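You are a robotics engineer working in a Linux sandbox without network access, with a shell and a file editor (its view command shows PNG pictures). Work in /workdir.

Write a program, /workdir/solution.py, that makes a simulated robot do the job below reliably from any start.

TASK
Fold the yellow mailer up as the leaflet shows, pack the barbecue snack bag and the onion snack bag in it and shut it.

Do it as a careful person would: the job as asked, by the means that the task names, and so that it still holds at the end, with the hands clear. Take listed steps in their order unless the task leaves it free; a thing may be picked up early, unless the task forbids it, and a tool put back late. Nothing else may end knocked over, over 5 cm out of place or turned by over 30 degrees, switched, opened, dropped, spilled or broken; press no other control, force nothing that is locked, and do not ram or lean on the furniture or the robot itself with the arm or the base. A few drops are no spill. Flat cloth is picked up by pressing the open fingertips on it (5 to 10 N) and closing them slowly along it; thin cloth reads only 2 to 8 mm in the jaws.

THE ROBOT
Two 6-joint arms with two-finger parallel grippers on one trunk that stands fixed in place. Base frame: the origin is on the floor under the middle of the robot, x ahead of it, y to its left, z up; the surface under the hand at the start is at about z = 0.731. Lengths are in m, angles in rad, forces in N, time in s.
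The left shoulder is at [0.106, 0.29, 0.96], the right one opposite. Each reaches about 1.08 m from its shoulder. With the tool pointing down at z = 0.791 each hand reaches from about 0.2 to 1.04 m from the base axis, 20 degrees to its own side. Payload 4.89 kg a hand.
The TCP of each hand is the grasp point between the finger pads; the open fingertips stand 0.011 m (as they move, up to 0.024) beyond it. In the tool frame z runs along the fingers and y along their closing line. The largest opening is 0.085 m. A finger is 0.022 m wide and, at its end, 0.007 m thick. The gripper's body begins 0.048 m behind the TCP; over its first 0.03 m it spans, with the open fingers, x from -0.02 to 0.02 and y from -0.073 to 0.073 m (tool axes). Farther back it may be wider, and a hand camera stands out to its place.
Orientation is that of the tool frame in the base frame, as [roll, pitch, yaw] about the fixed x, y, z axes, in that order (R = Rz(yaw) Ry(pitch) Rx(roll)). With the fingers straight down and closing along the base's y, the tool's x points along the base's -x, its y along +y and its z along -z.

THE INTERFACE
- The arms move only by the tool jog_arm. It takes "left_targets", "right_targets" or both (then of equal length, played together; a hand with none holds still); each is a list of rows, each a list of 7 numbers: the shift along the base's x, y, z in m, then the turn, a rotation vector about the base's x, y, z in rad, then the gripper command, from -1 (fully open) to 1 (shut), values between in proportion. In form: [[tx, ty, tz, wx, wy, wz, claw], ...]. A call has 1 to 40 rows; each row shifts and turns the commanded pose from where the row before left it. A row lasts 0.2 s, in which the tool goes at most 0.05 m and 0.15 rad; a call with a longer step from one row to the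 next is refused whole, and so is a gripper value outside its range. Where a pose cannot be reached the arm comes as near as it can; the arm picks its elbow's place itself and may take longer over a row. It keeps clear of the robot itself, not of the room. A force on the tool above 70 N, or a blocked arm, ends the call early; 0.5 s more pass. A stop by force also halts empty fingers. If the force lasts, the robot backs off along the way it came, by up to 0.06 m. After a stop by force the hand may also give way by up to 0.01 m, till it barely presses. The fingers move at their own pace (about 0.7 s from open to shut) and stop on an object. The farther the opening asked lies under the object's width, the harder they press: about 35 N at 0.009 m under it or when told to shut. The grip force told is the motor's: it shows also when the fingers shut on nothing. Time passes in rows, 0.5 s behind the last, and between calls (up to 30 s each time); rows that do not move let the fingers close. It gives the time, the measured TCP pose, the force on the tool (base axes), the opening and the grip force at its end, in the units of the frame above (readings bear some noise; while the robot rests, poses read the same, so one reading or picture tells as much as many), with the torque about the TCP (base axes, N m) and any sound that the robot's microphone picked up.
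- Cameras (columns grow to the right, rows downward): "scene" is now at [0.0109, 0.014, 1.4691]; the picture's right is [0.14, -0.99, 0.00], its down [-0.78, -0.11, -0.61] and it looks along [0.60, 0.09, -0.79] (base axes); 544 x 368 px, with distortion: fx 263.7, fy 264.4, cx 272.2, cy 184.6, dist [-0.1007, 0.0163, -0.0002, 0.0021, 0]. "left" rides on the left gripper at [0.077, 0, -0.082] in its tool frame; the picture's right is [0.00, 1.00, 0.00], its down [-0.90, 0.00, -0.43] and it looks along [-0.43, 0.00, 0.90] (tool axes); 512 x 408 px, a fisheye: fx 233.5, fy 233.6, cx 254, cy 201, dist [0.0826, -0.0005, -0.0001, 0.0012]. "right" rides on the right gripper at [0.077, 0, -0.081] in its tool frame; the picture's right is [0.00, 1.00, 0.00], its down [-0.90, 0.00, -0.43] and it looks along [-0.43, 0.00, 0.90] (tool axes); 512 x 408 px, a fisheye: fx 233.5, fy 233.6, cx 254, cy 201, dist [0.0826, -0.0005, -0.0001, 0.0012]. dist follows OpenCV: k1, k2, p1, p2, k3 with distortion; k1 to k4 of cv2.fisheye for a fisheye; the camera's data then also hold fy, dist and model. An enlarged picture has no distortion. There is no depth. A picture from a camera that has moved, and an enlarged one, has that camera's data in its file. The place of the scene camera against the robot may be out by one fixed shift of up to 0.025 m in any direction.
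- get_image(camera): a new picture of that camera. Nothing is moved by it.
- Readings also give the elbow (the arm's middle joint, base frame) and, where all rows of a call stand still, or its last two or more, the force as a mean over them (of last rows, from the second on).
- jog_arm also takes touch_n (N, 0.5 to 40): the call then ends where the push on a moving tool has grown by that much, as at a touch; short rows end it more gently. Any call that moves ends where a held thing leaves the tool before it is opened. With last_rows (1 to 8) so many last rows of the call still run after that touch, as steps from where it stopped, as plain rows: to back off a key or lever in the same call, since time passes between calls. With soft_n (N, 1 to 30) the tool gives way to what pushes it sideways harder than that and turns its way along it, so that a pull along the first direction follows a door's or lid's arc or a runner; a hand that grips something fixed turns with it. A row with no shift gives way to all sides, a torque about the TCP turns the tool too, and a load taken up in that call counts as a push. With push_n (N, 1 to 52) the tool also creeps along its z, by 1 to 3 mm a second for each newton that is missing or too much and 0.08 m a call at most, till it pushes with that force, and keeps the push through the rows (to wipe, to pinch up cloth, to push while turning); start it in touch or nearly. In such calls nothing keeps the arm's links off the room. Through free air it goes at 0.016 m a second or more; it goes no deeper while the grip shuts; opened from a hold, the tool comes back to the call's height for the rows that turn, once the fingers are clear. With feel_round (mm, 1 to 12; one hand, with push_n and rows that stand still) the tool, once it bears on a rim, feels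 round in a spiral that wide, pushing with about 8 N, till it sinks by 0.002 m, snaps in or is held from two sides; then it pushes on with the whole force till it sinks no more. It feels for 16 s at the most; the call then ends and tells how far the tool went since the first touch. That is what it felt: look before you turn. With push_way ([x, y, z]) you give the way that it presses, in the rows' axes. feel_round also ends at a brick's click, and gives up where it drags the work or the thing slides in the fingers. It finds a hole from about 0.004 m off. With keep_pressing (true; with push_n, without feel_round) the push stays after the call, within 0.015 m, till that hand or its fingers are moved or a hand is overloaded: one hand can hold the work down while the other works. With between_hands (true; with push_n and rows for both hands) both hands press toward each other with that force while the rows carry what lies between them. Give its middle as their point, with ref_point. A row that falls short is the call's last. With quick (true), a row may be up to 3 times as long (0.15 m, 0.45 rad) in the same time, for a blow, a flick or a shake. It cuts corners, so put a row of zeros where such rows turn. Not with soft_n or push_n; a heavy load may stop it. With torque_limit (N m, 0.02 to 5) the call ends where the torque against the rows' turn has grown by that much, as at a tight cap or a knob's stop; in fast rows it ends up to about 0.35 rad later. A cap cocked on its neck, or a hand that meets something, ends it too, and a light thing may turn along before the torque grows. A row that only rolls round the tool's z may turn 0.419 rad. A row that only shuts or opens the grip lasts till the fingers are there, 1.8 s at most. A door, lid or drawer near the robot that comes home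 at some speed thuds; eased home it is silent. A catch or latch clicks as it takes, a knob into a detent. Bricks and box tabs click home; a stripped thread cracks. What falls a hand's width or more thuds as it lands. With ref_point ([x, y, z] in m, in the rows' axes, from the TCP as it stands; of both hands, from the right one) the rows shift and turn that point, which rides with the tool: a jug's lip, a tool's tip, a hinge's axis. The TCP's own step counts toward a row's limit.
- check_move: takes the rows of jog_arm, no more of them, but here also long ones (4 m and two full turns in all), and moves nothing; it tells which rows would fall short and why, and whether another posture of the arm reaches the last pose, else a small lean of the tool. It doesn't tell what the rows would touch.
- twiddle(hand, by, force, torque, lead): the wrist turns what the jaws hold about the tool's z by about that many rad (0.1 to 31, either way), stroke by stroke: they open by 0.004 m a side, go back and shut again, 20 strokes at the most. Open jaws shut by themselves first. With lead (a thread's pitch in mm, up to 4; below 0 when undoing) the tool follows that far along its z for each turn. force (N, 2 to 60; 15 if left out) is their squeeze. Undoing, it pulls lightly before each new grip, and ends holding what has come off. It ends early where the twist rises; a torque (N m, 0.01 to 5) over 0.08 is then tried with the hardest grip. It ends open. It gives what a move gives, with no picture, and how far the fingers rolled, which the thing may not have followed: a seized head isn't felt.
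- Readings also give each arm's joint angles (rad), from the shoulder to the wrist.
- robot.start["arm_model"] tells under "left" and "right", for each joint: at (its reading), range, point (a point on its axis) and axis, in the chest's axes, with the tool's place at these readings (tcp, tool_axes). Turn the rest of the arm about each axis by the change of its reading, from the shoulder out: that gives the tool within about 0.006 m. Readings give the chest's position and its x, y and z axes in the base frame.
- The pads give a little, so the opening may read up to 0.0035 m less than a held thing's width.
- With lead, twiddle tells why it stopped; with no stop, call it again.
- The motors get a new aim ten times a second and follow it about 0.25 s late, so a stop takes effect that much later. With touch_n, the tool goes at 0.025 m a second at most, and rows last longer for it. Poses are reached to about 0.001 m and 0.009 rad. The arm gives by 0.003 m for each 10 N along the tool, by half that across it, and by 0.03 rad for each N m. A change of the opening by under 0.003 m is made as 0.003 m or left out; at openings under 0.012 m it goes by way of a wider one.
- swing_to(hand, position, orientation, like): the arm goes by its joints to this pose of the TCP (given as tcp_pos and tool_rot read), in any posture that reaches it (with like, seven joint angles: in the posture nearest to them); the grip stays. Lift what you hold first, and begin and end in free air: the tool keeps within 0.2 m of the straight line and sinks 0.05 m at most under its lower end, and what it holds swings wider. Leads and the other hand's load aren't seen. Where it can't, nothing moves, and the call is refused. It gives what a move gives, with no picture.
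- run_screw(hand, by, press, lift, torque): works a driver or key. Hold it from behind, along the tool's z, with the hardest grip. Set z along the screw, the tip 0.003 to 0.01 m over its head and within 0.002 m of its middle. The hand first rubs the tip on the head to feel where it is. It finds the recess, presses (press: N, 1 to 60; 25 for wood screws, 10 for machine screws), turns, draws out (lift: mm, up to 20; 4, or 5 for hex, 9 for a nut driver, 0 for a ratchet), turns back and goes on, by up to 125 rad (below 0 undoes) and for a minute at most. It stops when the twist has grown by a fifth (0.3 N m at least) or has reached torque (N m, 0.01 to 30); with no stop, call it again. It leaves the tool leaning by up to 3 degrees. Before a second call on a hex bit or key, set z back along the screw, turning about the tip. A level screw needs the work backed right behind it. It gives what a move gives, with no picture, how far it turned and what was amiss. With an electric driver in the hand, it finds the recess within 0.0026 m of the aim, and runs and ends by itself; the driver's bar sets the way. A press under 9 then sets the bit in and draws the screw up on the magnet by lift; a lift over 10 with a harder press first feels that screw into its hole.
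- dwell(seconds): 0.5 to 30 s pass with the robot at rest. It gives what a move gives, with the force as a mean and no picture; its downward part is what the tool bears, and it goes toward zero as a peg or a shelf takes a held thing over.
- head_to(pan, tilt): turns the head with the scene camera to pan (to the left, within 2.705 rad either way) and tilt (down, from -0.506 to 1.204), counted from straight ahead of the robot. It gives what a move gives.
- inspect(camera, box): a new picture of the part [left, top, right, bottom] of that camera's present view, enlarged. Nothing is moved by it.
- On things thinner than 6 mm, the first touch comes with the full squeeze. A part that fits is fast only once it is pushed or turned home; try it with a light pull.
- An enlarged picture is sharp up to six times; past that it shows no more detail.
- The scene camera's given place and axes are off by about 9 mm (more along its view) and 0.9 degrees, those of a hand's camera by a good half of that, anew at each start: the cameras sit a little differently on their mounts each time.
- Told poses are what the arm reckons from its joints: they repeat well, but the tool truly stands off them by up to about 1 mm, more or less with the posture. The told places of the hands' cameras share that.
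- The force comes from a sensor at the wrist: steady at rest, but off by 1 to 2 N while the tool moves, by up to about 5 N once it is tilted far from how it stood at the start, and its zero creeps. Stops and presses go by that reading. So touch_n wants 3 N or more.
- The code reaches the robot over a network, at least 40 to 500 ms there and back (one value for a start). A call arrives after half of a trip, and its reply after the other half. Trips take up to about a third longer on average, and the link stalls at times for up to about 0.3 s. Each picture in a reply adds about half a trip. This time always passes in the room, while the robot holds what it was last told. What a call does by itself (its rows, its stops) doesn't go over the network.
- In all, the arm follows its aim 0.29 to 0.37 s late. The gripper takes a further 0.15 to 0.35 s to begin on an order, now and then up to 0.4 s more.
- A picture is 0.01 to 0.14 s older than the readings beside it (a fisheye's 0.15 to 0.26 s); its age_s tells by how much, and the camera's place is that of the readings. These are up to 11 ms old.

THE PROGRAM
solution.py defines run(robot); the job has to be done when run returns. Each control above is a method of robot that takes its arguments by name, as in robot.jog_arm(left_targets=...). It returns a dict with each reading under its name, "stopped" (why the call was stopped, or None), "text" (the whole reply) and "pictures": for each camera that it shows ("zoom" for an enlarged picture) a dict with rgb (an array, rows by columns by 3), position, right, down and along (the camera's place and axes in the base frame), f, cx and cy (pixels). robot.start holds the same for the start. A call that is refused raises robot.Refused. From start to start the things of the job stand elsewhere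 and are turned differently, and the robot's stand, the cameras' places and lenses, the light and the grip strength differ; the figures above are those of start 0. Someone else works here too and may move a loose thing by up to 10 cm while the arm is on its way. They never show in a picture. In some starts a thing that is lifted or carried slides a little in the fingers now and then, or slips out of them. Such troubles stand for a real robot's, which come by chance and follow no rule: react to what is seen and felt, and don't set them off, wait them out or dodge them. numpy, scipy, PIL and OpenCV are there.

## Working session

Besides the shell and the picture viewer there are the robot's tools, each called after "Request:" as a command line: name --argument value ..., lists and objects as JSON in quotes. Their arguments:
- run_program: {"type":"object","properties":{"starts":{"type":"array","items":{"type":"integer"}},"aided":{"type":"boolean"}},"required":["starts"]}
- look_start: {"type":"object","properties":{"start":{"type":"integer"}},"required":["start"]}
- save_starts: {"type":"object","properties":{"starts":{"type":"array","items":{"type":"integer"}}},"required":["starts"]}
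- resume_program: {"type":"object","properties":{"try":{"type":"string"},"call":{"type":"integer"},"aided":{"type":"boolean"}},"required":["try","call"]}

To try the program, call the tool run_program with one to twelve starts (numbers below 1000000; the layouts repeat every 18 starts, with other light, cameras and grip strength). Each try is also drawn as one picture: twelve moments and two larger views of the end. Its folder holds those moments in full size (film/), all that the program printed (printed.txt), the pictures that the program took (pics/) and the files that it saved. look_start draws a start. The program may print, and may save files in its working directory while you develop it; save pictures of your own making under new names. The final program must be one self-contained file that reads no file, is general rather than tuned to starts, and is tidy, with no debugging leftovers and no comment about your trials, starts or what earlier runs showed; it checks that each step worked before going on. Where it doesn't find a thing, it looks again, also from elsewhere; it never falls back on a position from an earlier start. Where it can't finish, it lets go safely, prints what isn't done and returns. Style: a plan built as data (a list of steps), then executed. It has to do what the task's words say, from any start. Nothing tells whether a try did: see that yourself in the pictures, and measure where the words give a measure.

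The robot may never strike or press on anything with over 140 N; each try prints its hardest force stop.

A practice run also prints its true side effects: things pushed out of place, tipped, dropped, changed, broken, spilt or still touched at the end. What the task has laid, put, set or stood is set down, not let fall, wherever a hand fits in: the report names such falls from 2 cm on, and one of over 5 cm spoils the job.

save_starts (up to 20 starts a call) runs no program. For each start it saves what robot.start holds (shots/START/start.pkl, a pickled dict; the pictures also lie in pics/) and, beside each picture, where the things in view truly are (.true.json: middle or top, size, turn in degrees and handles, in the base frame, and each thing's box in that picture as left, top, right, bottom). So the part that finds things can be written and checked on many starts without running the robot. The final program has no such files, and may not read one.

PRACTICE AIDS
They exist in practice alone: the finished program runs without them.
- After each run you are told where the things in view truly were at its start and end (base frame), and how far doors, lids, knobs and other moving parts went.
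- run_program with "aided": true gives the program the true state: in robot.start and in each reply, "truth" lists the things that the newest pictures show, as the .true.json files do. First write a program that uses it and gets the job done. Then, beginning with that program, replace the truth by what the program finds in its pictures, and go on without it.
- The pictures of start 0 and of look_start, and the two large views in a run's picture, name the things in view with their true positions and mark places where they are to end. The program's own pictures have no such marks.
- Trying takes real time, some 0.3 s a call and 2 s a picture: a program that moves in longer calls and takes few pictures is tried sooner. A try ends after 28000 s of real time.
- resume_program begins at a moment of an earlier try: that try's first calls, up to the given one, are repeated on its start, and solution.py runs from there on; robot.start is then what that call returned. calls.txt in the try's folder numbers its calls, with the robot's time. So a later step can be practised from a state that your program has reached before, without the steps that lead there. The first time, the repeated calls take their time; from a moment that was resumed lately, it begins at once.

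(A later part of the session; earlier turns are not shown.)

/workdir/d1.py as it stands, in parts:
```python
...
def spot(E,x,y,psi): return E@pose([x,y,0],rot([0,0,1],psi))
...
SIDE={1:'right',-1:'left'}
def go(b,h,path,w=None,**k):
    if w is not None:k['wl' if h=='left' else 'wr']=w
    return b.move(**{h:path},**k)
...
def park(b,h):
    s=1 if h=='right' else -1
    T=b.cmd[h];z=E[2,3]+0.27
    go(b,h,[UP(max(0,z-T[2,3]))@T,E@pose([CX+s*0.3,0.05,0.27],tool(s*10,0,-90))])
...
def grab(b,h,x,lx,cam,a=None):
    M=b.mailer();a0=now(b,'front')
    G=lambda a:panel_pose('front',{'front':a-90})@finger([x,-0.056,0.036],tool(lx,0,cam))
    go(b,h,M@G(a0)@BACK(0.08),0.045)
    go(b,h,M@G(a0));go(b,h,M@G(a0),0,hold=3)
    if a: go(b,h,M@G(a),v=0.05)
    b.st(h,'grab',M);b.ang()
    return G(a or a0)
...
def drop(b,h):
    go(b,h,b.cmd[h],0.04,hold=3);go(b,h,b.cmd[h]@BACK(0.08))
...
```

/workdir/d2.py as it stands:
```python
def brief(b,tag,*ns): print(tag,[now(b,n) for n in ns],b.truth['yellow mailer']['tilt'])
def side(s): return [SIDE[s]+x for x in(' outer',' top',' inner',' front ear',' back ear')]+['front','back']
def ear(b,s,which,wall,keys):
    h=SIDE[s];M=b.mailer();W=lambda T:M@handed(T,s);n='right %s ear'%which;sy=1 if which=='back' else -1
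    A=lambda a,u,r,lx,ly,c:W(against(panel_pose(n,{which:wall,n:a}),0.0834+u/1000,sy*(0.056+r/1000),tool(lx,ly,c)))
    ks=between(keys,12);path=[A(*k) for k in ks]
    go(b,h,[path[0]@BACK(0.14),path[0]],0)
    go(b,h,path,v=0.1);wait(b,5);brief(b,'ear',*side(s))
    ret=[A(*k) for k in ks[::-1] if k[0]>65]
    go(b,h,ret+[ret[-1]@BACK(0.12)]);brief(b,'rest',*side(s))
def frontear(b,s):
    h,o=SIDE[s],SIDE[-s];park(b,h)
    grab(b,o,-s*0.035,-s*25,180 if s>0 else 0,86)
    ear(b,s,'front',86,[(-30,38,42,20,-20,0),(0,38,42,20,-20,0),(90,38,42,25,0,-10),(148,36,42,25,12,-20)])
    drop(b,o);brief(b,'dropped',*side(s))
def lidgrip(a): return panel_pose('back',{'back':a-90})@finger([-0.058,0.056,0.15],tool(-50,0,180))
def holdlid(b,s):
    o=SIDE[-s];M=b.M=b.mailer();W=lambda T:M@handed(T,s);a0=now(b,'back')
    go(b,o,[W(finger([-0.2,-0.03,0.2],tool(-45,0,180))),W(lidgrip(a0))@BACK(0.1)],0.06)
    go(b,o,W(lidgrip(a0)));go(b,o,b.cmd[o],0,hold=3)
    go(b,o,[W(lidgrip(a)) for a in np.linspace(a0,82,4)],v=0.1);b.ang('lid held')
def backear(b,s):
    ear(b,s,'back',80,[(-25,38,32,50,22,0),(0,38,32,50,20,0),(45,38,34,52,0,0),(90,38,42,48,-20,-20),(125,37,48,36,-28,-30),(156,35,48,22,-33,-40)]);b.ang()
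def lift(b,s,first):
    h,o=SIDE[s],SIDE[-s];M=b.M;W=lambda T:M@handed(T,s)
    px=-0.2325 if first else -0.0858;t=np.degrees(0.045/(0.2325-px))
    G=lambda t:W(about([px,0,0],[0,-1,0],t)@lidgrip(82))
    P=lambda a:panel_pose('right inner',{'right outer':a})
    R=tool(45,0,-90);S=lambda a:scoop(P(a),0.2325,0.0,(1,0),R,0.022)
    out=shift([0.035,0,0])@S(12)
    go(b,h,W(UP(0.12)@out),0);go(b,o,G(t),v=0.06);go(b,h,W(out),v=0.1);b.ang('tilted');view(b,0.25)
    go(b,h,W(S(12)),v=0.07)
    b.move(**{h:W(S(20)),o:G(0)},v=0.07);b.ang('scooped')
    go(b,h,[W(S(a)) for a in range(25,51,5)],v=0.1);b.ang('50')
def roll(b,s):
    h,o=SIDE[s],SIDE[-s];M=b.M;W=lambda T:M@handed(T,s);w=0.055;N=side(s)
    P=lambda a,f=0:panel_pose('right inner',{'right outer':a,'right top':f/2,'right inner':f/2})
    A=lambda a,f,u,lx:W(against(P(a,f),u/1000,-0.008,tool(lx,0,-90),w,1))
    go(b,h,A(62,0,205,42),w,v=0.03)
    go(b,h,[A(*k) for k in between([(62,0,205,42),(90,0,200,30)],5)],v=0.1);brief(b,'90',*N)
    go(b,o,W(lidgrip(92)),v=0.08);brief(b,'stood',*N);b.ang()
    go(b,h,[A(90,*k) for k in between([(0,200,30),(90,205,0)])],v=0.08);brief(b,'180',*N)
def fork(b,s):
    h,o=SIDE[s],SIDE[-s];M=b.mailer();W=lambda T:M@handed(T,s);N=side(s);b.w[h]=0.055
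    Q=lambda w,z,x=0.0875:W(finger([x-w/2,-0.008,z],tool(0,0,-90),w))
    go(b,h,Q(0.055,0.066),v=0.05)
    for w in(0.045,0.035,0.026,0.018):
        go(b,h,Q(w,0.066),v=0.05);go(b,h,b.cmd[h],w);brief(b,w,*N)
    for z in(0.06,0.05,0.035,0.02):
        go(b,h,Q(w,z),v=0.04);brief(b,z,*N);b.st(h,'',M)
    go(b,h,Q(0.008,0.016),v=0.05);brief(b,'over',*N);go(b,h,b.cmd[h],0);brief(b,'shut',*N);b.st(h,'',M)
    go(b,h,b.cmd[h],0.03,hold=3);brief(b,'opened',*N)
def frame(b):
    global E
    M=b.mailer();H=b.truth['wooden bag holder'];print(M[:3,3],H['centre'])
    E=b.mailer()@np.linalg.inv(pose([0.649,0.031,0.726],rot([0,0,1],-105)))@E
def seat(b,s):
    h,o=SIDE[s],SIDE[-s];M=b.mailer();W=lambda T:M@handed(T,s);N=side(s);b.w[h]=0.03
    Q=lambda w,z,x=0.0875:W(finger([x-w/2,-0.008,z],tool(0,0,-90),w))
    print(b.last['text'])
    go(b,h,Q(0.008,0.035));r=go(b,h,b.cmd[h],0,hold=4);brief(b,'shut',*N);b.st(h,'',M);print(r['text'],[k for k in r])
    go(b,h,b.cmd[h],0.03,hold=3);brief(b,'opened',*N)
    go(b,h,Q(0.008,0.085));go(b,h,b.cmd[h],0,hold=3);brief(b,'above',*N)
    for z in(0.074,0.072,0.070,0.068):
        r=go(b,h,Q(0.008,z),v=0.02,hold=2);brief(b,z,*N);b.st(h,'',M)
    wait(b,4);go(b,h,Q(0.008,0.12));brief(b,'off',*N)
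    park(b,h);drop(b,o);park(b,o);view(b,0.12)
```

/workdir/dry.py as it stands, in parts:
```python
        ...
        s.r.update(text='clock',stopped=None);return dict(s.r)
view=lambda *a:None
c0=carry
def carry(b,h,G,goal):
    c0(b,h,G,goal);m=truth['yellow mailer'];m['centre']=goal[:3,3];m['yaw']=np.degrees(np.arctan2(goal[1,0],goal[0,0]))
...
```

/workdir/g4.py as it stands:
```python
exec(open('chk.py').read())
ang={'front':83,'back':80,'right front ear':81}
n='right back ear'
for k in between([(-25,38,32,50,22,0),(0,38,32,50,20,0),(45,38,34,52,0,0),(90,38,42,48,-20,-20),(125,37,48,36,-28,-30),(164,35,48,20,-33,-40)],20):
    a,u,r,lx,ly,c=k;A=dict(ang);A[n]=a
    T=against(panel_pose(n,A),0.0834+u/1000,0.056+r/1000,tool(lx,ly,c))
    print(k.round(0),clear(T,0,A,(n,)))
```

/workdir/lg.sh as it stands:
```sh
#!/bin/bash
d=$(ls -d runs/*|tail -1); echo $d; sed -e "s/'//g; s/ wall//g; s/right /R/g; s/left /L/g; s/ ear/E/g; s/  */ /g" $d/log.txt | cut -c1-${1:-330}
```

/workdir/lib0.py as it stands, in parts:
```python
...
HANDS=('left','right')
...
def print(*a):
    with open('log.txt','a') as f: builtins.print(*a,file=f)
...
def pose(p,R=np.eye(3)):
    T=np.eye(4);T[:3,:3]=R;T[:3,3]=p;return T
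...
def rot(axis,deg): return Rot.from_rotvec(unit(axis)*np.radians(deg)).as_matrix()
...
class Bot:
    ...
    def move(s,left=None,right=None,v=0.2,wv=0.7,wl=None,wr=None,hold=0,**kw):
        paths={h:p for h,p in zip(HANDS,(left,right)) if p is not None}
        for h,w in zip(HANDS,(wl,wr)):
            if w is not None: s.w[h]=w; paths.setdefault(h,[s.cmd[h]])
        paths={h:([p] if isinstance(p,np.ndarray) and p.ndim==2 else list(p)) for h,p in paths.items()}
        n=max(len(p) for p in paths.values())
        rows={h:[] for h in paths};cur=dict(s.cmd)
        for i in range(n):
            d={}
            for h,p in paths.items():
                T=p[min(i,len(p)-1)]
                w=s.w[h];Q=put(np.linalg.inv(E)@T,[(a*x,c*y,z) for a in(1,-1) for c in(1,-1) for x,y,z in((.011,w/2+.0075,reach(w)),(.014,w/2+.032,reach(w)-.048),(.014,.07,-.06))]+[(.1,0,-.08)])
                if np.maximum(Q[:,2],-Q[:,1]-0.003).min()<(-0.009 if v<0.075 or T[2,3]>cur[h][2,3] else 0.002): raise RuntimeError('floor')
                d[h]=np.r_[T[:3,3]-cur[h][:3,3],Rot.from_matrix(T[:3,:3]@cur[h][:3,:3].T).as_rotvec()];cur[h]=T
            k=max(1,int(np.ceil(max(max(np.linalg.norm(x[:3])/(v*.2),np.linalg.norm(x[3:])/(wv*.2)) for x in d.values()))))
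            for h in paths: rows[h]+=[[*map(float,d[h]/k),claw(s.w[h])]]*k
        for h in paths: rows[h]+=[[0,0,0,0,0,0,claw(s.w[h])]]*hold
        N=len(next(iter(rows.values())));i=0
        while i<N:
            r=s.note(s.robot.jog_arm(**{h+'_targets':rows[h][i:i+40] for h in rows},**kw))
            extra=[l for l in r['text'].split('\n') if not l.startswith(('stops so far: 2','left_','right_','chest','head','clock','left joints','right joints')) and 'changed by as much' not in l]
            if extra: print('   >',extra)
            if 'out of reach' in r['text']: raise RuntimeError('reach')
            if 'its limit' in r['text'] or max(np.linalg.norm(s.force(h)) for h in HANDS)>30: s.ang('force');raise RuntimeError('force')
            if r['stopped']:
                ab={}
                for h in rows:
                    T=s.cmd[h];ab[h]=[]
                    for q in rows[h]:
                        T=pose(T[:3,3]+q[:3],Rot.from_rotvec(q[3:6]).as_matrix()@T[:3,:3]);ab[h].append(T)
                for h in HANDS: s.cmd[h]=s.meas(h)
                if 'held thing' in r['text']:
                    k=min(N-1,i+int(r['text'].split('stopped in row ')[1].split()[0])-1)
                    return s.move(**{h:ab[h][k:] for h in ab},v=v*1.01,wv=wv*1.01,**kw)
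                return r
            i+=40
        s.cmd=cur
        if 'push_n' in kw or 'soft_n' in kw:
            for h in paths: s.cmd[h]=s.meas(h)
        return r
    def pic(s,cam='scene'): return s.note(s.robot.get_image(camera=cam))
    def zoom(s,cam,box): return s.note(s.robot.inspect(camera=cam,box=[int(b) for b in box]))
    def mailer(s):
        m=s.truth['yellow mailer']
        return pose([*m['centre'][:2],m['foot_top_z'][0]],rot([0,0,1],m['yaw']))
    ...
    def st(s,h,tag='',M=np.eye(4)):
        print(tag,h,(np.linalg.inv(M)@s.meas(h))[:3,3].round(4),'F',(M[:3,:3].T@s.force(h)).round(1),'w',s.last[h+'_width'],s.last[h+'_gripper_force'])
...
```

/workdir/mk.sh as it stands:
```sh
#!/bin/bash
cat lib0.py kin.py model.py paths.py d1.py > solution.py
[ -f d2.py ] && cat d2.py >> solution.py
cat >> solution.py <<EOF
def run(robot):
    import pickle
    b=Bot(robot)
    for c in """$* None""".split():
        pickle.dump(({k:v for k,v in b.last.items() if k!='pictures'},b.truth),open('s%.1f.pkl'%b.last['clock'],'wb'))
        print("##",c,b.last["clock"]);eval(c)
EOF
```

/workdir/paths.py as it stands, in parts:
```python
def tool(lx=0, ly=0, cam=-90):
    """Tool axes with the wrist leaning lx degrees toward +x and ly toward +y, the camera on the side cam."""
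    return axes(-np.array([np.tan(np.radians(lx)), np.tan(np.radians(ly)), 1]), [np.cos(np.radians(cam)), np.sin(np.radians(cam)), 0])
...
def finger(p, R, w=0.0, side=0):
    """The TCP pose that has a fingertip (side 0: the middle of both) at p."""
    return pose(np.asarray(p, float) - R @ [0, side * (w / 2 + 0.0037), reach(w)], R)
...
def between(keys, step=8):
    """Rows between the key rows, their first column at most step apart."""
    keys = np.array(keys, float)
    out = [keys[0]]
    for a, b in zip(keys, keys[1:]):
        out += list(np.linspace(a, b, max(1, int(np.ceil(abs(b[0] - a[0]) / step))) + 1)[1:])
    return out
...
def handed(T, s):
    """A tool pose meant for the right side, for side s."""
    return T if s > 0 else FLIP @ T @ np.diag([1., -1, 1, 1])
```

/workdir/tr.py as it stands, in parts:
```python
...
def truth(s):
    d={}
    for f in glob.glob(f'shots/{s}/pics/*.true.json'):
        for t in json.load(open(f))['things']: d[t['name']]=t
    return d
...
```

Request:
resume_program --try "031_start13" --call 98 --aided true

```text
start 13: the program ran to its end; ended at 251 s after 19 calls; force stops 0; side effects: none; picture: runs/032_start13/film.png
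truly, at the start (base frame, m): yellow mailer middle [0.649, 0.031, 0.727], turned -105.0 degrees; barbecue snack bag middle [0.675, -0.269, 0.793], turned 85.0 degrees; yellow mailer inside top [0.653, 0.03, 0.728], turned -105.0 degrees; onion snack bag middle [0.609, -0.263, 0.793], turned 85.0 degrees; bag spout middle [0.771, -0.448, 0.759], turned -96.0 degrees; yellow mailer left front ear middle [0.589, 0.158, 0.727], turned to -0.0 degrees (shut 90.0, open 0.0); yellow mailer front wall middle [0.561, 0.054, 0.727], turned to 0.0 degrees (shut 90.0, open 0.0); wooden bag holder middle [0.642, -0.266, 0.75], turned 85.0 degrees; spacer sleeve middle [0.818, -0.523, 0.794], turned -96.0 degrees; yellow mailer left outer wall middle [0.68, 0.149, 0.727], turned to -0.0 degrees (shut 90.0, open 0.0); yellow mailer left wall top middle [0.689, 0.186, 0.727], turned to 0.0 degrees (shut 90.0, open 0.0); yellow mailer left inner wall middle [0.699, 0.222, 0.727], turned to 0.0 degrees (shut 90.0, open 0.0); yellow mailer right front ear middle [0.535, -0.051, 0.727], turned to -0.0 degrees (shut 90.0, open 0.0); yellow mailer left back ear middle [0.764, 0.113, 0.727], turned to 0.0 degrees (shut 90.0, open 0.0); yellow mailer right inner wall middle [0.599, -0.161, 0.727], turned to 0.0 degrees (shut 90.0, open 0.0); yellow mailer back wall middle [0.738, 0.008, 0.727], turned to -0.0 degrees (shut 90.0, open 0.0)
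truly, at the end (base frame, m): yellow mailer middle [0.618, 0.111, 0.727], turned -96.0 degrees; barbecue snack bag middle [0.675, -0.269, 0.793], turned 85.0 degrees; yellow mailer inside top [0.622, 0.111, 0.728], turned -96.0 degrees; onion snack bag middle [0.609, -0.263, 0.793], turned 85.0 degrees; yellow mailer left lid wing middle [0.682, 0.209, 0.855], turned to -0.2 degrees (shut 90.0, open 0.0); yellow mailer right lid wing middle [0.66, 0.001, 0.855], turned to -0.3 degrees (shut 90.0, open 0.0); yellow mailer right inner wall middle [0.597, -0.086, 0.729], turned to 0.7 degrees (shut 90.0, open 0.0); yellow mailer left wall top middle [0.627, 0.194, 0.8], turned to 89.3 degrees (shut 90.0, open 0.0); wooden bag holder middle [0.642, -0.266, 0.75], turned 85.0 degrees; yellow mailer right front ear middle [0.544, 0.011, 0.762], turned to -11.9 degrees (shut 90.0, open 0.0); yellow mailer right wall top middle [0.601, -0.048, 0.728], turned to 0.8 degrees (shut 90.0, open 0.0); yellow mailer left front ear middle [0.594, 0.198, 0.763], turned to 89.5 degrees (shut 90.0, open 0.0); yellow mailer left outer wall middle [0.627, 0.197, 0.764], turned to 89.7 degrees (shut 90.0, open 0.0); yellow mailer left inner wall middle [0.627, 0.192, 0.764], turned to 91.0 degrees (shut 90.0, open 0.0); yellow mailer tuck flap middle [0.668, 0.106, 0.942], turned to 1.0 degrees (shut 90.0, open 0.0); yellow mailer right back ear middle [0.662, -0.003, 0.762], turned to -1.1 degrees (shut 90.0, open 0.0)
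truly, parts that move: yellow mailer left front ear turns from 90 (shut) to 0 (open) degrees: -0 at the start, -27.4 to 147.6 on the way, 89.5 at the end; yellow mailer front wall turns from 90 (shut) to 0 (open) degrees: 0 at the start, 0 to 149.3 on the way, 87.1 at the end; yellow mailer left outer wall turns from 90 (shut) to 0 (open) degrees: -0 at the start, -0 to 90.3 on the way, 89.7 at the end; yellow mailer left wall top turns from 90 (shut) to 0 (open) degrees: 0 at the start, 0 to 101.1 on the way, 89.3 at the end; yellow mailer left inner wall turns from 90 (shut) to 0 (open) degrees: 0 at the start, 0 to 107.4 on the way, 91 at the end; yellow mailer right front ear turns from 90 (shut) to 0 (open) degrees: -0 at the start, -27.4 to -0 on the way, -11.9 at the end; yellow mailer left back ear turns from 90 (shut) to 0 (open) degrees: 0 at the start, -12.8 to 155.5 on the way, 89.5 at the end; yellow mailer right inner wall turns from 90 (shut) to 0 (open) degrees: 0 at the start, 0 to 0.7 on the way, 0.7 at the end
```

```bash
cd /workdir && ./lg.sh 400 | grep -v "^left_\|^right_\|^chest\|^head"
```

```text
runs/032_start13
## view(b) 219.5
view t=219.5 [0.619, 0.111, 0.728] -96.0 0 {Linner: 104.4, Louter: 89.7, LfrontE: 89.5, Ltop: 73.2, LbackE: 89.5, Rlid wing: -0.6, lid: 1.0, tuck flap: 1.0, front: 86.0, back: 91.1, RbackE: -1.1}
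## seat(b,-1) 219.5
clock: 219.5
Ljoints allow a turn about the tools z of: [2.967, -2.967]
shut [90.0, 72.8, 107.4, 89.6, 89.6, 86.0, 90.8] 0
 L[-0.085 -0.0092 0.054 ] F [2.7 0.5 1.3] w 0.0064 20.9
clock: 223.1
Ljoints allow a turn about the tools z of: [2.967, -2.967]
opened [89.7, 80.8, 98.5, 89.5, 89.5, 86.0, 90.8] 0
above [89.7, 81.3, 98.1, 89.5, 89.5, 86.0, 90.8] 0
 > [heard: click, click]
0.074 [89.7, 88.4, 91.0, 89.5, 89.5, 87.1, 90.8] 0
 L[-0.0854 -0.0093 0.0975] F [-0.2 -3.4 11.4] w 0.0 16.6
0.072 [89.6, 88.4, 91.0, 89.5, 89.5, 87.1, 90.8] 0
 L[-0.0856 -0.0092 0.0974] F [ 1.4 -4.6 15.9] w 0.0 16.8
0.07 [89.9, 88.4, 91.0, 89.5, 89.6, 87.1, 90.8] 0
 L[-0.0851 -0.0091 0.0974] F [-0.1 -5.8 20.7] w 0.0 17.9
0.068 [89.7, 89.3, 91.0, 89.5, 89.5, 87.1, 90.8] 0
 L[-0.0855 -0.0091 0.0973] F [ 0.3 -7.3 25.4] w 0.0 17.7
off [89.7, 89.3, 91.0, 89.5, 89.5, 87.1, 90.8] 0
view t=250.8 [0.618, 0.111, 0.727] -96.0 0 {Rinner: 0.7, Ltop: 89.3, RfrontE: -11.9, Rtop: 0.8, LfrontE: 89.5, Louter: 89.7, Linner: 91.0, tuck flap: 1.0, RbackE: -1.1}
## None 250.8
```

```bash
cd /workdir && python3 - <<'EOF'
s=open('lib0.py').read()
s=s.replace("if w is not None: s.w[h]=w; paths.setdefault(h,[s.cmd[h]])","if w is not None: ws[h]=np.atleast_1d(w); paths.setdefault(h,[s.cmd[h]])")
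s=s.replace("        for h,w in zip(HANDS,(wl,wr)):","        ws={}\n        for h,w in zip(HANDS,(wl,wr)):")
s=s.replace("                w=s.w[h];Q=put","                if h in ws: s.w[h]=float(ws[h][min(i,len(ws[h])-1)])\n                w=s.w[h];Q=put")
s=s.replace("return s.move(**{h:ab[h][k:] for h in ab},v=v*1.01,wv=wv*1.01,**kw)","return s.move(**{h:ab[h][k:] for h in ab},**{'w'+h[0]:[(1-q[6])*0.0425 for q in rows[h][k:]] for h in ab},v=v*1.01,wv=wv*1.01,**kw)")
open('lib0.py','w').write(s)
s=open('d2.py').read()
a=s.index("def fork");c=s.index("def frame")
s=s[:a]+s[c:s.index("def seat")]+'''def fork(b,s):
    h,o=SIDE[s],SIDE[-s];M=b.mailer();W=lambda T:M@handed(T,s);N=side(s);b.w[h]=0.055
    Q=lambda w,z,x=0.0875:W(finger([x-w/2,-0.004,z],tool(0,0,-90),w))
    go(b,h,[Q(0.055,0.066),Q(0.055,0.025)],v=0.06);brief(b,'down',*N)
    ws=np.linspace(0.051,0.007,12)
    go(b,h,[Q(w,0.025,0.0875) for w in ws],ws);brief(b,'closed',*N);b.st(h,'',M)
    go(b,h,b.cmd[h],0,hold=8);brief(b,'shut',*N);b.st(h,'',M)
    go(b,h,b.cmd[h],0.025);brief(b,'opened',*N)
    go(b,h,Q(0.008,0.085));go(b,h,b.cmd[h],0);brief(b,'above',*N)
    go(b,h,Q(0.008,0.072),v=0.025,hold=2);brief(b,'pressed',*N);b.st(h,'',M)
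    go(b,h,Q(0.008,0.13));drop(b,o);park(b,o)
'''
open('d2.py','w').write(s)
EOF
grep " 196.7 s" runs/031_start13/calls.txt; ./mk.sh 'view(b) fork(b,-1) view(b) frontear(b,1) holdlid(b,1) backear(b,1) lift(b,1,0) roll(b,1) fork(b,1) park(b,"right") view(b,0.14)'; python3 dry.py runs/031_start13/s196.7.pkl
```

```text
81 196.7 s jog_armTraceback (most recent call last):
  File "/workdir/dry.py", line 44, in <module>
    run(Fake());builtins.print('dry run done')
    ~~~^^^^^^^^
  File "<string>", line 359, in run
  File "<string>", line 1, in <module>
  File "<string>", line 310, in frontear
  File "<string>", line 304, in ear
  File "<string>", line 175, in wait
AttributeError: 'Fake' object has no attribute 'dwell'
```

```bash
cd /workdir && sed -i 's/^view=lambda \*a:None/view=wait=lambda *a:None/' dry.py && python3 dry.py runs/031_start13/s196.7.pkl
```

```text
[('lift', 327), ('go', 174)] right holder
[('lift', 328), ('go', 174)] right holder
[('lift', 329)] right holder
dry run done
```

Request:
resume_program --try "031_start13" --call 81 --aided true

```text
start 13: the program crashed; ended at 279 s after 37 calls; force stops 1, the hardest at 70 N; side effects: order lid is still touched; order left dust is still touched; order onion is still touched; picture: runs/033_start13/film.png
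truly, at the start (base frame, m): yellow mailer middle [0.649, 0.031, 0.727], turned -105.0 degrees; barbecue snack bag middle [0.675, -0.269, 0.793], turned 85.0 degrees; yellow mailer inside top [0.653, 0.03, 0.728], turned -105.0 degrees; onion snack bag middle [0.609, -0.263, 0.793], turned 85.0 degrees; bag spout middle [0.771, -0.448, 0.759], turned -96.0 degrees; yellow mailer left front ear middle [0.589, 0.158, 0.727], turned to -0.0 degrees (shut 90.0, open 0.0); yellow mailer front wall middle [0.561, 0.054, 0.727], turned to 0.0 degrees (shut 90.0, open 0.0); wooden bag holder middle [0.642, -0.266, 0.75], turned 85.0 degrees; spacer sleeve middle [0.818, -0.523, 0.794], turned -96.0 degrees; yellow mailer left outer wall middle [0.68, 0.149, 0.727], turned to -0.0 degrees (shut 90.0, open 0.0); yellow mailer left wall top middle [0.689, 0.186, 0.727], turned to 0.0 degrees (shut 90.0, open 0.0); yellow mailer left inner wall middle [0.699, 0.222, 0.727], turned to 0.0 degrees (shut 90.0, open 0.0); yellow mailer right front ear middle [0.535, -0.051, 0.727], turned to -0.0 degrees (shut 90.0, open 0.0); yellow mailer left back ear middle [0.764, 0.113, 0.727], turned to 0.0 degrees (shut 90.0, open 0.0); yellow mailer right inner wall middle [0.599, -0.161, 0.727], turned to 0.0 degrees (shut 90.0, open 0.0); yellow mailer back wall middle [0.738, 0.008, 0.727], turned to -0.0 degrees (shut 90.0, open 0.0)
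truly, at the end (base frame, m): yellow mailer middle [0.623, 0.114, 0.746], turned -96.0 degrees; barbecue snack bag middle [0.675, -0.269, 0.793], turned 85.0 degrees; yellow mailer inside top [0.627, 0.113, 0.746], turned -96.0 degrees; onion snack bag middle [0.61, -0.265, 0.793], turned 89.0 degrees; yellow mailer left lid wing middle [0.706, 0.226, 0.85], turned to 0.1 degrees (shut 90.0, open 0.0); yellow mailer right inner wall middle [0.603, -0.081, 0.774], turned to 0.7 degrees (shut 90.0, open 0.0); yellow mailer lid middle [0.695, 0.123, 0.864], turned to -1.2 degrees (shut 90.0, open 0.0); yellow mailer tuck flap middle [0.709, 0.134, 0.95], turned to -0.2 degrees (shut 90.0, open 0.0); yellow mailer left wall top middle [0.64, 0.205, 0.805], turned to 89.3 degrees (shut 90.0, open 0.0); yellow mailer right wall top middle [0.607, -0.044, 0.768], turned to 0.8 degrees (shut 90.0, open 0.0); wooden bag holder middle [0.642, -0.266, 0.75], turned 85.0 degrees; yellow mailer left back ear middle [0.666, 0.197, 0.764], turned to 89.5 degrees (shut 90.0, open 0.0); yellow mailer left inner wall middle [0.636, 0.198, 0.771], turned to 90.2 degrees (shut 90.0, open 0.0); yellow mailer left outer wall middle [0.636, 0.203, 0.77], turned to 89.6 degrees (shut 90.0, open 0.0); yellow mailer back wall middle [0.683, 0.112, 0.775], turned to 90.1 degrees (shut 90.0, open 0.0); yellow mailer right outer wall middle [0.611, -0.006, 0.763], turned to 0.2 degrees (shut 90.0, open 0.0)
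truly, parts that move: yellow mailer left front ear turns from 90 (shut) to 0 (open) degrees: -0 at the start, -27.4 to 147.6 on the way, 89.5 at the end; yellow mailer front wall turns from 90 (shut) to 0 (open) degrees: 0 at the start, 0 to 149.3 on the way, 87.9 at the end; yellow mailer left outer wall turns from 90 (shut) to 0 (open) degrees: -0 at the start, -0 to 90.3 on the way, 89.6 at the end; yellow mailer left wall top turns from 90 (shut) to 0 (open) degrees: 0 at the start, 0 to 102.1 on the way, 89.3 at the end; yellow mailer left inner wall turns from 90 (shut) to 0 (open) degrees: 0 at the start, 0 to 98.1 on the way, 90.2 at the end; yellow mailer right front ear turns from 90 (shut) to 0 (open) degrees: -0 at the start, -27.4 to 148.5 on the way, 86.6 at the end; yellow mailer left back ear turns from 90 (shut) to 0 (open) degrees: 0 at the start, -12.8 to 155.5 on the way, 89.5 at the end; yellow mailer right inner wall turns from 90 (shut) to 0 (open) degrees: 0 at the start, 0 to 0.7 on the way, 0.7 at the end
Traceback (most recent call last):
  File "solution.py", line 359, in run
    print("##",c,b.last["clock"]);eval(c)
                                  ~~~~^^^
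  File "<string>", line 1, in <module>
  File "solution.py", line 327, in lift
    go(b,h,W(UP(0.12)@out),0);go(b,o,G(t),v=0.06);go(b,h,W(out),v=0.1);b.ang('tilted');view(b,0.25)
                                                  ~~^^^^^^^^^^^^^^^^^^
  File "solution.py", line 174, in go
    return b.move(**{h:path},**k)
           ~~~~~~^^^^^^^^^^^^^^^^
  File "solution.py", line 59, in move
    if 'its limit' in r['text'] or max(np.linalg.norm(s.force(h)) for h in HANDS)>30: s.ang('force');raise RuntimeError('force')
                                                                                                     ^^^^^^^^^^^^^^^^^^^^^^^^^^^
RuntimeError: force
```

```bash
cd /workdir && ./lg.sh 200 | grep -v "^ t=\|^\[\[\|^ \[\|^grab\|^pin\|^carried"; ls runs/033*/pics | tail -1
```

```text
runs/033_start13
## view(b) 196.7
view t=196.7 [0.618, 0.111, 0.727] -96.0 0 {Ltop: 72.1, Linner: 13.0, Louter: 90.1, LfrontE: 89.7, LbackE: 91.1, lid: 1.0, tuck flap: 1.0, front: 85.4, back: 91.0, RbackE: -1.1}
## fork(b,-1) 196.7
down [90.3, 102.1, 31.8, 89.9, 91.1, 85.6, 91.0] 0
closed [89.7, 82.2, 98.1, 89.5, 89.5, 85.7, 91.0] 0
 L[-0.0839 -0.0046 0.049 ] F [1. 0.4 0.4] w 0.0064 1.7
shut [89.8, 84.3, 96.1, 89.5, 89.5, 85.7, 91.1] 0
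 L[-0.0837 -0.0047 0.0487] F [ 1.3 -1. 1.9] w 0.0064 20.8
opened [89.7, 84.5, 94.9, 89.5, 89.5, 85.7, 91.0] 0
above [89.7, 84.5, 94.9, 89.5, 89.5, 85.7, 91.0] 0
 > [heard: click, click]
pressed [89.6, 89.3, 90.2, 89.5, 89.5, 87.1, 91.0] 0
 L[-0.0834 -0.0042 0.0979] F [-0.1 -1.9 5.3] w 0.0 10.8
## view(b) 220.8
view t=220.8 [0.619, 0.111, 0.727] -96.0 0 {Ltop: 89.3, lid: 0.8, Linner: 90.2, Louter: 89.6, LfrontE: 89.5, LbackE: 89.5, front: 87.1, back: 91.0, RfrontE: -11.9}
## frontear(b,1) 220.8
ear [0.4, 0.8, 0.7, 148.3, -1.1, 87.2, 91.0] 1
rest [0.4, 0.8, 0.7, 86.6, -1.1, 87.2, 91.0] 1
dropped [0.4, 0.8, 0.7, 86.6, -1.1, 87.2, 90.9] 0
## holdlid(b,1) 250.3
lid held t=257.7 [0.621, 0.112, 0.735] -96.0 7 {lid: -1.5, Ltop: 89.3, LbackE: 89.5, Linner: 90.2, Louter: 89.6, back: 90.9, RfrontE: 86.6, LfrontE: 89.5, Rtop: 0.8}
## backear(b,1) 257.7
ear [0.3, 0.8, 0.7, 86.6, 158.9, 87.9, 90.6] 8
rest [0.3, 0.8, 0.7, 86.6, 158.9, 87.9, 90.1] 7
## lift(b,1,0) 273.4
 > [stops so far: 1, the hardest at 70 N, stopped in row 6 (Rhand): the force on the tool passed its limit at 70 N (the readings are from after the stop); the commanded pose is now the measured one]
force t=279.4 [0.623, 0.114, 0.746] -96.0 10 {Rinner: 0.7, lid: -1.2, Ltop: 89.3, Rtop: 0.8, LbackE: 89.5, Linner: 90.2, Louter: 89.6, back: 90.1}
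124_zoom.png
```

```bash
cd /workdir && python3 - <<'EOF'
s=open('d2.py').read()
s=s.replace("    grab(b,o,-s*0.035,-s*25,180 if s>0 else 0,86)\n","    G=grab(b,o,-s*0.035,-s*25,180 if s>0 else 0,87)\n    if s>0: carry(b,o,G,spot(E,CX-0.1,0.12,0))\n")
s=s.replace("np.linspace(a0,82,4)","np.linspace(a0,90,4)").replace("lidgrip(82)","lidgrip(90)").replace("ear(b,s,'back',80,","ear(b,s,'back',89,")
s=s.replace("    go(b,o,W(lidgrip(92)),v=0.08);brief(b,'stood',*N);b.ang()\n","")
s=s.replace("(-25,38,32,50,22,0),(0,38,32,50,20,0),(45,38,34,52,0,0),(90,38,42,48,-20,-20),(125,37,48,36,-28,-30),(156,35,48,22,-33,-40)","(-25,38,32,50,15,0),(0,38,32,50,12,0),(45,38,34,52,-8,0),(90,38,42,48,-27,-20),(125,37,48,36,-33,-30),(153,35,48,24,-36,-40)")
open('d2.py','w').write(s)
s=open('g4.py').read()
import re
s=re.sub(r"between\(\[.*\],20\)","between([(-25,38,32,50,15,0),(0,38,32,50,12,0),(45,38,34,52,-8,0),(90,38,42,48,-27,-20),(125,37,48,36,-33,-30),(153,35,48,24,-36,-40)],15)",s).replace("'front':83,'back':80,'right front ear':81","'front':87,'back':90,'right front ear':86")
open('g4.py','w').write(s)
EOF
python3 g4.py; grep " 220.8 s" runs/033_start13/calls.txt; ./mk.sh 'view(b) frontear(b,1) holdlid(b,1) backear(b,1) lift(b,1,0) roll(b,1) fork(b,1) park(b,"right") view(b,0.14)'; python3 dry.py runs/033_start13/s220.8.pkl
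```

```text
[-25.  38.  32.  50.  15.   0.] link/right back ear 9
[-12.  38.  32.  50.  14.   0.] link/right back ear 11
[ 0. 38. 32. 50. 12.  0.] 
[15. 38. 33. 51.  5.  0.] 
[30. 38. 33. 51. -1.  0.] 
[45. 38. 34. 52. -8.  0.] 
[ 60.  38.  37.  51. -14.  -7.] 
[ 75.  38.  39.  49. -21. -13.] 
[ 90.  38.  42.  48. -27. -20.] 
[102.  38.  44.  44. -29. -23.] 
[113.  37.  46.  40. -31. -27.] link/right front ear 7, pad/right front ear 9
[125.  37.  48.  36. -33. -30.] link/right front ear 1, pad/right front ear 6, link/front 10
[139.  36.  48.  30. -34. -35.] link/right front ear 3, link/front 9, pad/right front ear 11
[153.  35.  48.  24. -36. -40.] link/right front ear 10, link/front 11
94 220.8 s jog_arm
dry run done
```

```bash
cd /workdir && K='(45,38,34,50,-5,-5),(90,38,42,38,-15,-25),(125,37,46,25,-18,-45),(153,35,46,15,-24,-60)'; for f in g4.py d2.py; do sed -i "s/(45,38,34,52,-8,0),(90,38,42,48,-27,-20),(125,37,48,36,-33,-30),(153,35,48,24,-36,-40)/$K/" $f; done; python3 g4.py;  ./mk.sh 'view(b) frontear(b,1) holdlid(b,1) backear(b,1) lift(b,1,0) roll(b,1) fork(b,1) park(b,"right") view(b,0.14)'; python3 dry.py runs/033_start13/s220.8.pkl
```

```text
[-25.  38.  32.  50.  15.   0.] link/right back ear 9
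[-12.  38.  32.  50.  14.   0.] link/right back ear 11
[ 0. 38. 32. 50. 12.  0.] 
[15. 38. 33. 50.  6. -2.] 
[30. 38. 33. 50.  1. -3.] 
[45. 38. 34. 50. -5. -5.] 
[ 60.  38.  37.  46.  -8. -12.] block/right wing 12
[ 75.  38.  39.  42. -12. -18.] 
[ 90.  38.  42.  38. -15. -25.] body/right wing 8
[102.  38.  43.  34. -16. -32.] body/right wing 10, pad/right front ear 12
[113.  37.  45.  29. -17. -38.] pad/right front ear 8, link/right wing 9
[125.  37.  46.  25. -18. -45.] link/right wing 9, pad/right front ear 10, link/right front ear 12
[139.  36.  46.  20. -21. -52.] block/right wing 12
[153.  35.  46.  15. -24. -60.] block/lid 10, block/right wing 11
dry run done
```

Request:
resume_program --try "033_start13" --call 94 --aided true

```text
start 13: the program ran to its end; ended at 320 s after 48 calls; force stops 0; side effects: none; picture: runs/034_start13/film.png
truly, at the start (base frame, m): yellow mailer middle [0.649, 0.031, 0.727], turned -105.0 degrees; barbecue snack bag middle [0.675, -0.269, 0.793], turned 85.0 degrees; yellow mailer inside top [0.653, 0.03, 0.728], turned -105.0 degrees; onion snack bag middle [0.609, -0.263, 0.793], turned 85.0 degrees; bag spout middle [0.771, -0.448, 0.759], turned -96.0 degrees; yellow mailer left front ear middle [0.589, 0.158, 0.727], turned to -0.0 degrees (shut 90.0, open 0.0); yellow mailer front wall middle [0.561, 0.054, 0.727], turned to 0.0 degrees (shut 90.0, open 0.0); wooden bag holder middle [0.642, -0.266, 0.75], turned 85.0 degrees; spacer sleeve middle [0.818, -0.523, 0.794], turned -96.0 degrees; yellow mailer left outer wall middle [0.68, 0.149, 0.727], turned to -0.0 degrees (shut 90.0, open 0.0); yellow mailer left wall top middle [0.689, 0.186, 0.727], turned to 0.0 degrees (shut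 90.0, open 0.0); yellow mailer left inner wall middle [0.699, 0.222, 0.727], turned to 0.0 degrees (shut 90.0, open 0.0); yellow mailer right front ear middle [0.535, -0.051, 0.727], turned to -0.0 degrees (shut 90.0, open 0.0); yellow mailer left back ear middle [0.764, 0.113, 0.727], turned to 0.0 degrees (shut 90.0, open 0.0); yellow mailer right inner wall middle [0.599, -0.161, 0.727], turned to 0.0 degrees (shut 90.0, open 0.0); yellow mailer back wall middle [0.738, 0.008, 0.727], turned to -0.0 degrees (shut 90.0, open 0.0)
truly, at the end (base frame, m): yellow mailer middle [0.627, 0.209, 0.727], turned -96.0 degrees; barbecue snack bag middle [0.647, -0.27, 0.793], turned 71.0 degrees; yellow mailer inside top [0.631, 0.209, 0.728], turned -96.0 degrees; onion snack bag middle [0.58, -0.248, 0.793], turned 71.0 degrees; yellow mailer left lid wing middle [0.695, 0.308, 0.855], turned to 0.3 degrees (shut 90.0, open 0.0); yellow mailer left wall top middle [0.636, 0.292, 0.8], turned to 89.3 degrees (shut 90.0, open 0.0); yellow mailer tuck flap middle [0.684, 0.203, 0.942], turned to -0.2 degrees (shut 90.0, open 0.0); yellow mailer left front ear middle [0.604, 0.295, 0.762], turned to 89.5 degrees (shut 90.0, open 0.0); yellow mailer left outer wall middle [0.636, 0.295, 0.764], turned to 89.6 degrees (shut 90.0, open 0.0); yellow mailer left inner wall middle [0.636, 0.29, 0.764], turned to 90.2 degrees (shut 90.0, open 0.0); yellow mailer lid middle [0.684, 0.203, 0.854], turned to 1.4 degrees (shut 90.0, open 0.0); yellow mailer left back ear middle [0.667, 0.289, 0.762], turned to 89.5 degrees (shut 90.0, open 0.0); wooden bag holder middle [0.617, -0.261, 0.75], turned 71.0 degrees; yellow mailer front wall middle [0.571, 0.215, 0.763], turned to 89.1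 degrees (shut 90.0, open 0.0); yellow mailer back wall middle [0.684, 0.203, 0.764], turned to 88.8 degrees (shut 90.0, open 0.0); yellow mailer right wall top middle [0.619, 0.126, 0.8], turned to 89.2 degrees (shut 90.0, open 0.0)
truly, parts that move: yellow mailer left front ear turns from 90 (shut) to 0 (open) degrees: -0 at the start, -0 to 89.9 on the way, 89.5 at the end; yellow mailer front wall turns from 90 (shut) to 0 (open) degrees: 0 at the start, 0 to 89.1 on the way, 89.1 at the end; yellow mailer left outer wall turns from 90 (shut) to 0 (open) degrees: -0 at the start, -0 to 90.3 on the way, 89.6 at the end; yellow mailer left wall top turns from 90 (shut) to 0 (open) degrees: 0 at the start, 0 to 102.1 on the way, 89.3 at the end; yellow mailer left inner wall turns from 90 (shut) to 0 (open) degrees: 0 at the start, 0 to 98.1 on the way, 90.2 at the end; yellow mailer right front ear turns from 90 (shut) to 0 (open) degrees: -0 at the start, -11.9 to 148.4 on the way, 89.5 at the end; yellow mailer left back ear turns from 90 (shut) to 0 (open) degrees: 0 at the start, 0 to 91.1 on the way, 89.5 at the end; yellow mailer right inner wall turns from 90 (shut) to 0 (open) degrees: 0 at the start, 0 to 96.8 on the way, 90.2 at the end
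```

```bash
cd /workdir && ./lg.sh 200 | grep -v "^ t=\|^\[\[\|^ \[\|^grab\|^pin\|^carried"; ls runs/034*/pics | tail -1
```

```text
runs/034_start13
## view(b) 220.8
view t=220.8 [0.619, 0.111, 0.727] -96.0 0 {Ltop: 89.3, lid: 0.8, Linner: 90.2, Louter: 89.6, LfrontE: 89.5, LbackE: 89.5, front: 87.1, back: 91.0, RfrontE: -11.9}
## frontear(b,1) 220.8
ear [0.3, 0.8, 0.7, 148.4, -1.1, 87.2, 91.0] 0
rest [0.3, 0.8, 0.7, 86.7, -1.1, 87.2, 91.0] 0
dropped [0.3, 0.8, 0.7, 86.7, -1.1, 87.2, 91.0] 0
## holdlid(b,1) 252.1
lid held t=259.7 [0.629, 0.208, 0.728] -96.0 0 {lid: -0.6, Ltop: 89.3, LbackE: 89.5, Linner: 90.2, Louter: 89.6, back: 91.0, LfrontE: 89.5, RfrontE: 86.7, Rtop: 0.8}
## backear(b,1) 259.7
 > [the Rforearm leant on something, up to 51 N, stops so far: 1, stopped in row 10 (Rhand): the arm was blocked (forearm on something outside); the commanded pose is now the measured one]
ear [0.3, 0.8, 0.7, 86.7, 27.7, 87.2, 91.0] 1
 > [the Rforearm leant on something, up to 12 N, stops so far: 1]
rest [0.3, 0.8, 0.7, 86.7, 27.7, 87.2, 91.0] 0
## lift(b,1,0) 274.9
 > [stops so far: 1]
 > [stops so far: 1]
 > [stops so far: 1]
tilted t=280.8 [0.63, 0.211, 0.739] -96.0 8 {Rinner: 0.7, lid: -0.7, Ltop: 89.3, Rtop: 0.8, LbackE: 89.5, Linner: 90.2, Louter: 89.6, back: 91.0, LfrontE: 89.5}
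view t=280.8 [0.63, 0.211, 0.739] -96.0 8 {Rinner: 0.7, lid: -0.7, Ltop: 89.3, Rtop: 0.8, LbackE: 89.5, Linner: 90.2, Louter: 89.6, back: 91.0, LfrontE: 89.5}
 > [stops so far: 1]
 > [stops so far: 1]
scooped t=283.5 [0.629, 0.209, 0.728] -96.0 0 {Rinner: 9.4, Rtop: 10.0, lid: 1.1, Ltop: 89.3, Router: 11.4, LbackE: 89.5, Linner: 90.2, Louter: 89.6, RbackE: 75.9, back: 89.4}
 > [stops so far: 1]
50 t=285.5 [0.625, 0.209, 0.728] -96.0 0 {Rinner: 8.7, Rtop: 9.3, lid: 3.6, Ltop: 89.3, Router: 42.8, RbackE: 83.3, LbackE: 89.5, RfrontE: 86.6, Linner: 90.2}
## roll(b,1) 285.5
 > [stops so far: 1]
 > [stops so far: 1]
90 [84.4, 6.5, 6.0, 89.0, 89.0, 87.2, 89.4] 0
 > [stops so far: 1]
180 [90.3, 74.7, 12.2, 90.0, 90.0, 87.3, 87.4] 0
## fork(b,1) 292.5
 > [stops so far: 1]
down [90.3, 104.2, 30.1, 90.0, 90.0, 87.3, 87.5] 0
 > [stops so far: 1, stopped in row 12 (Rhand): the held thing Lthe tool; the commanded pose is now the measured one]
 > [stops so far: 1]
closed [89.7, 83.6, 96.5, 89.5, 89.5, 87.3, 87.9] 0
 R[ 0.0841 -0.0034 0.049 ] F [ 0.1 -0.3 -1. ] w 0.0067 0.1
 > [stops so far: 1]
shut [89.9, 83.8, 96.6, 89.5, 89.5, 87.3, 87.9] 0
 R[ 0.084 -0.0034 0.0489] F [ 0.3 -0.2 -0.2] w 0.0064 20.4
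 > [stops so far: 1]
opened [89.6, 84.3, 95.1, 89.5, 89.5, 87.3, 87.9] 0
 > [stops so far: 1]
 > [stops so far: 1]
above [89.6, 84.6, 94.8, 89.5, 89.5, 87.3, 87.9] 0
 > [heard: click, click, stops so far: 1]
pressed [89.7, 89.2, 90.2, 89.5, 89.5, 89.1, 88.3] 0
 R[ 0.0832 -0.0044 0.098 ] F [ 0.5 -0.6 4.9] w 0.0 11.0
 > [stops so far: 1]
 > [stops so far: 1]
 > [stops so far: 1]
 > [stops so far: 1]
## park(b,"right") 316.3
 > [stops so far: 1]
## view(b,0.14) 319.5
view t=319.5 [0.627, 0.209, 0.727] -96.0 0 {Ltop: 89.3, LfrontE: 89.5, Louter: 89.6, Linner: 90.2, lid: 1.4, LbackE: 89.5, front: 89.1, back: 88.8, Rtop: 89.2}
## None 319.5
178_zoom.png
```

View /workdir/runs/034_start13/pics/178_zoom.png

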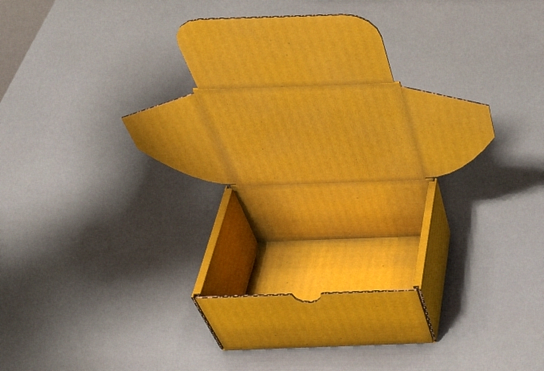

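View /workdir/runs/034_start13/film.png

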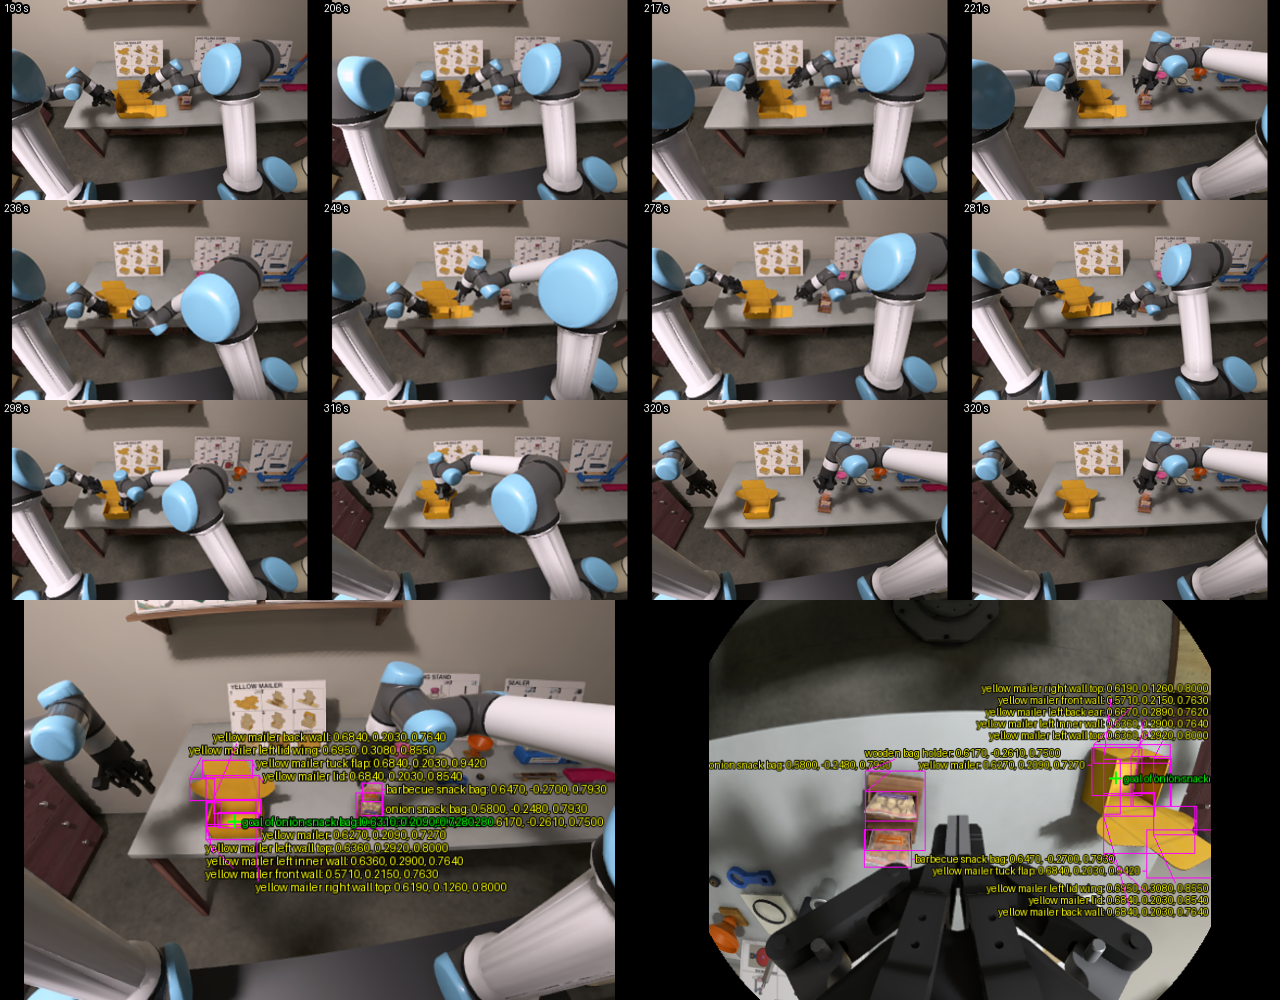

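```bash
cd /workdir && sed -i "s/'stops so far: 2'/'stops so far'/" lib0.py && tail -1 runs/034_start13/calls.txt && cat >> d2.py <<'EOF'
def bagpose(b,n):
    m=b.truth[n+' snack bag'];return pose(m['centre'],rot([0,0,1],m['yaw']))
def bag(b,n,tag=''):
    m=b.truth[n+' snack bag'];print(tag,{k:m[k] for k in m if k in('centre','yaw','tilt','foot_top_z')},b.last['right_width'],b.last['right_gripper_force'],b.last['left_width'],b.last['left_gripper_force'])
def probe(b):
    b.pic();B=bagpose(b,'onion');print(b.truth['onion snack bag'])
    R=tool(0,0,180)
    go(b,'right',B@finger([0.0,-0.09,0.1],tool(0,-20,-90)),0.04);b.pic('right');b.zoom('right',[156,100,356,260])
    go(b,'right',B@finger([-0.08,0.03,0.1],tool(-20,0,180)));b.zoom('right',[136,80,376,270])
    go(b,'right',B@finger([0,0,0.07],R))
    for z in(0.043,0.035,0.025,0.012,0.0):
        go(b,'right',B@finger([0,0,z],R,0.01),v=0.06);go(b,'right',b.cmd['right'],0,hold=2);bag(b,'onion',z);b.st('right','',B)
        go(b,'right',b.cmd['right'],0.04)
    go(b,'right',B@finger([0,0,0.07],R))
    R=tool(0,0,-90);go(b,'right',B@finger([0,0,0.07],R),0.085)
    for z in(0.04,0.01):
        go(b,'right',B@finger([0,0,z],R,0.06),v=0.06);go(b,'right',b.cmd['right'],0.045,hold=2);bag(b,'onion',z);b.st('right','',B)
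        go(b,'right',b.cmd['right'],0.085)
    go(b,'right',B@finger([0,0,0.09],R))
EOF
./mk.sh 'probe(b)'; sed -i 's/^c0=carry/Bot.pic=Bot.zoom=lambda *a:None\nc0=carry/' dry.py; python3 dry.py runs/034_start13/s319.5.pkl
```

```text
142 319.7 s inspect
dry run done
```

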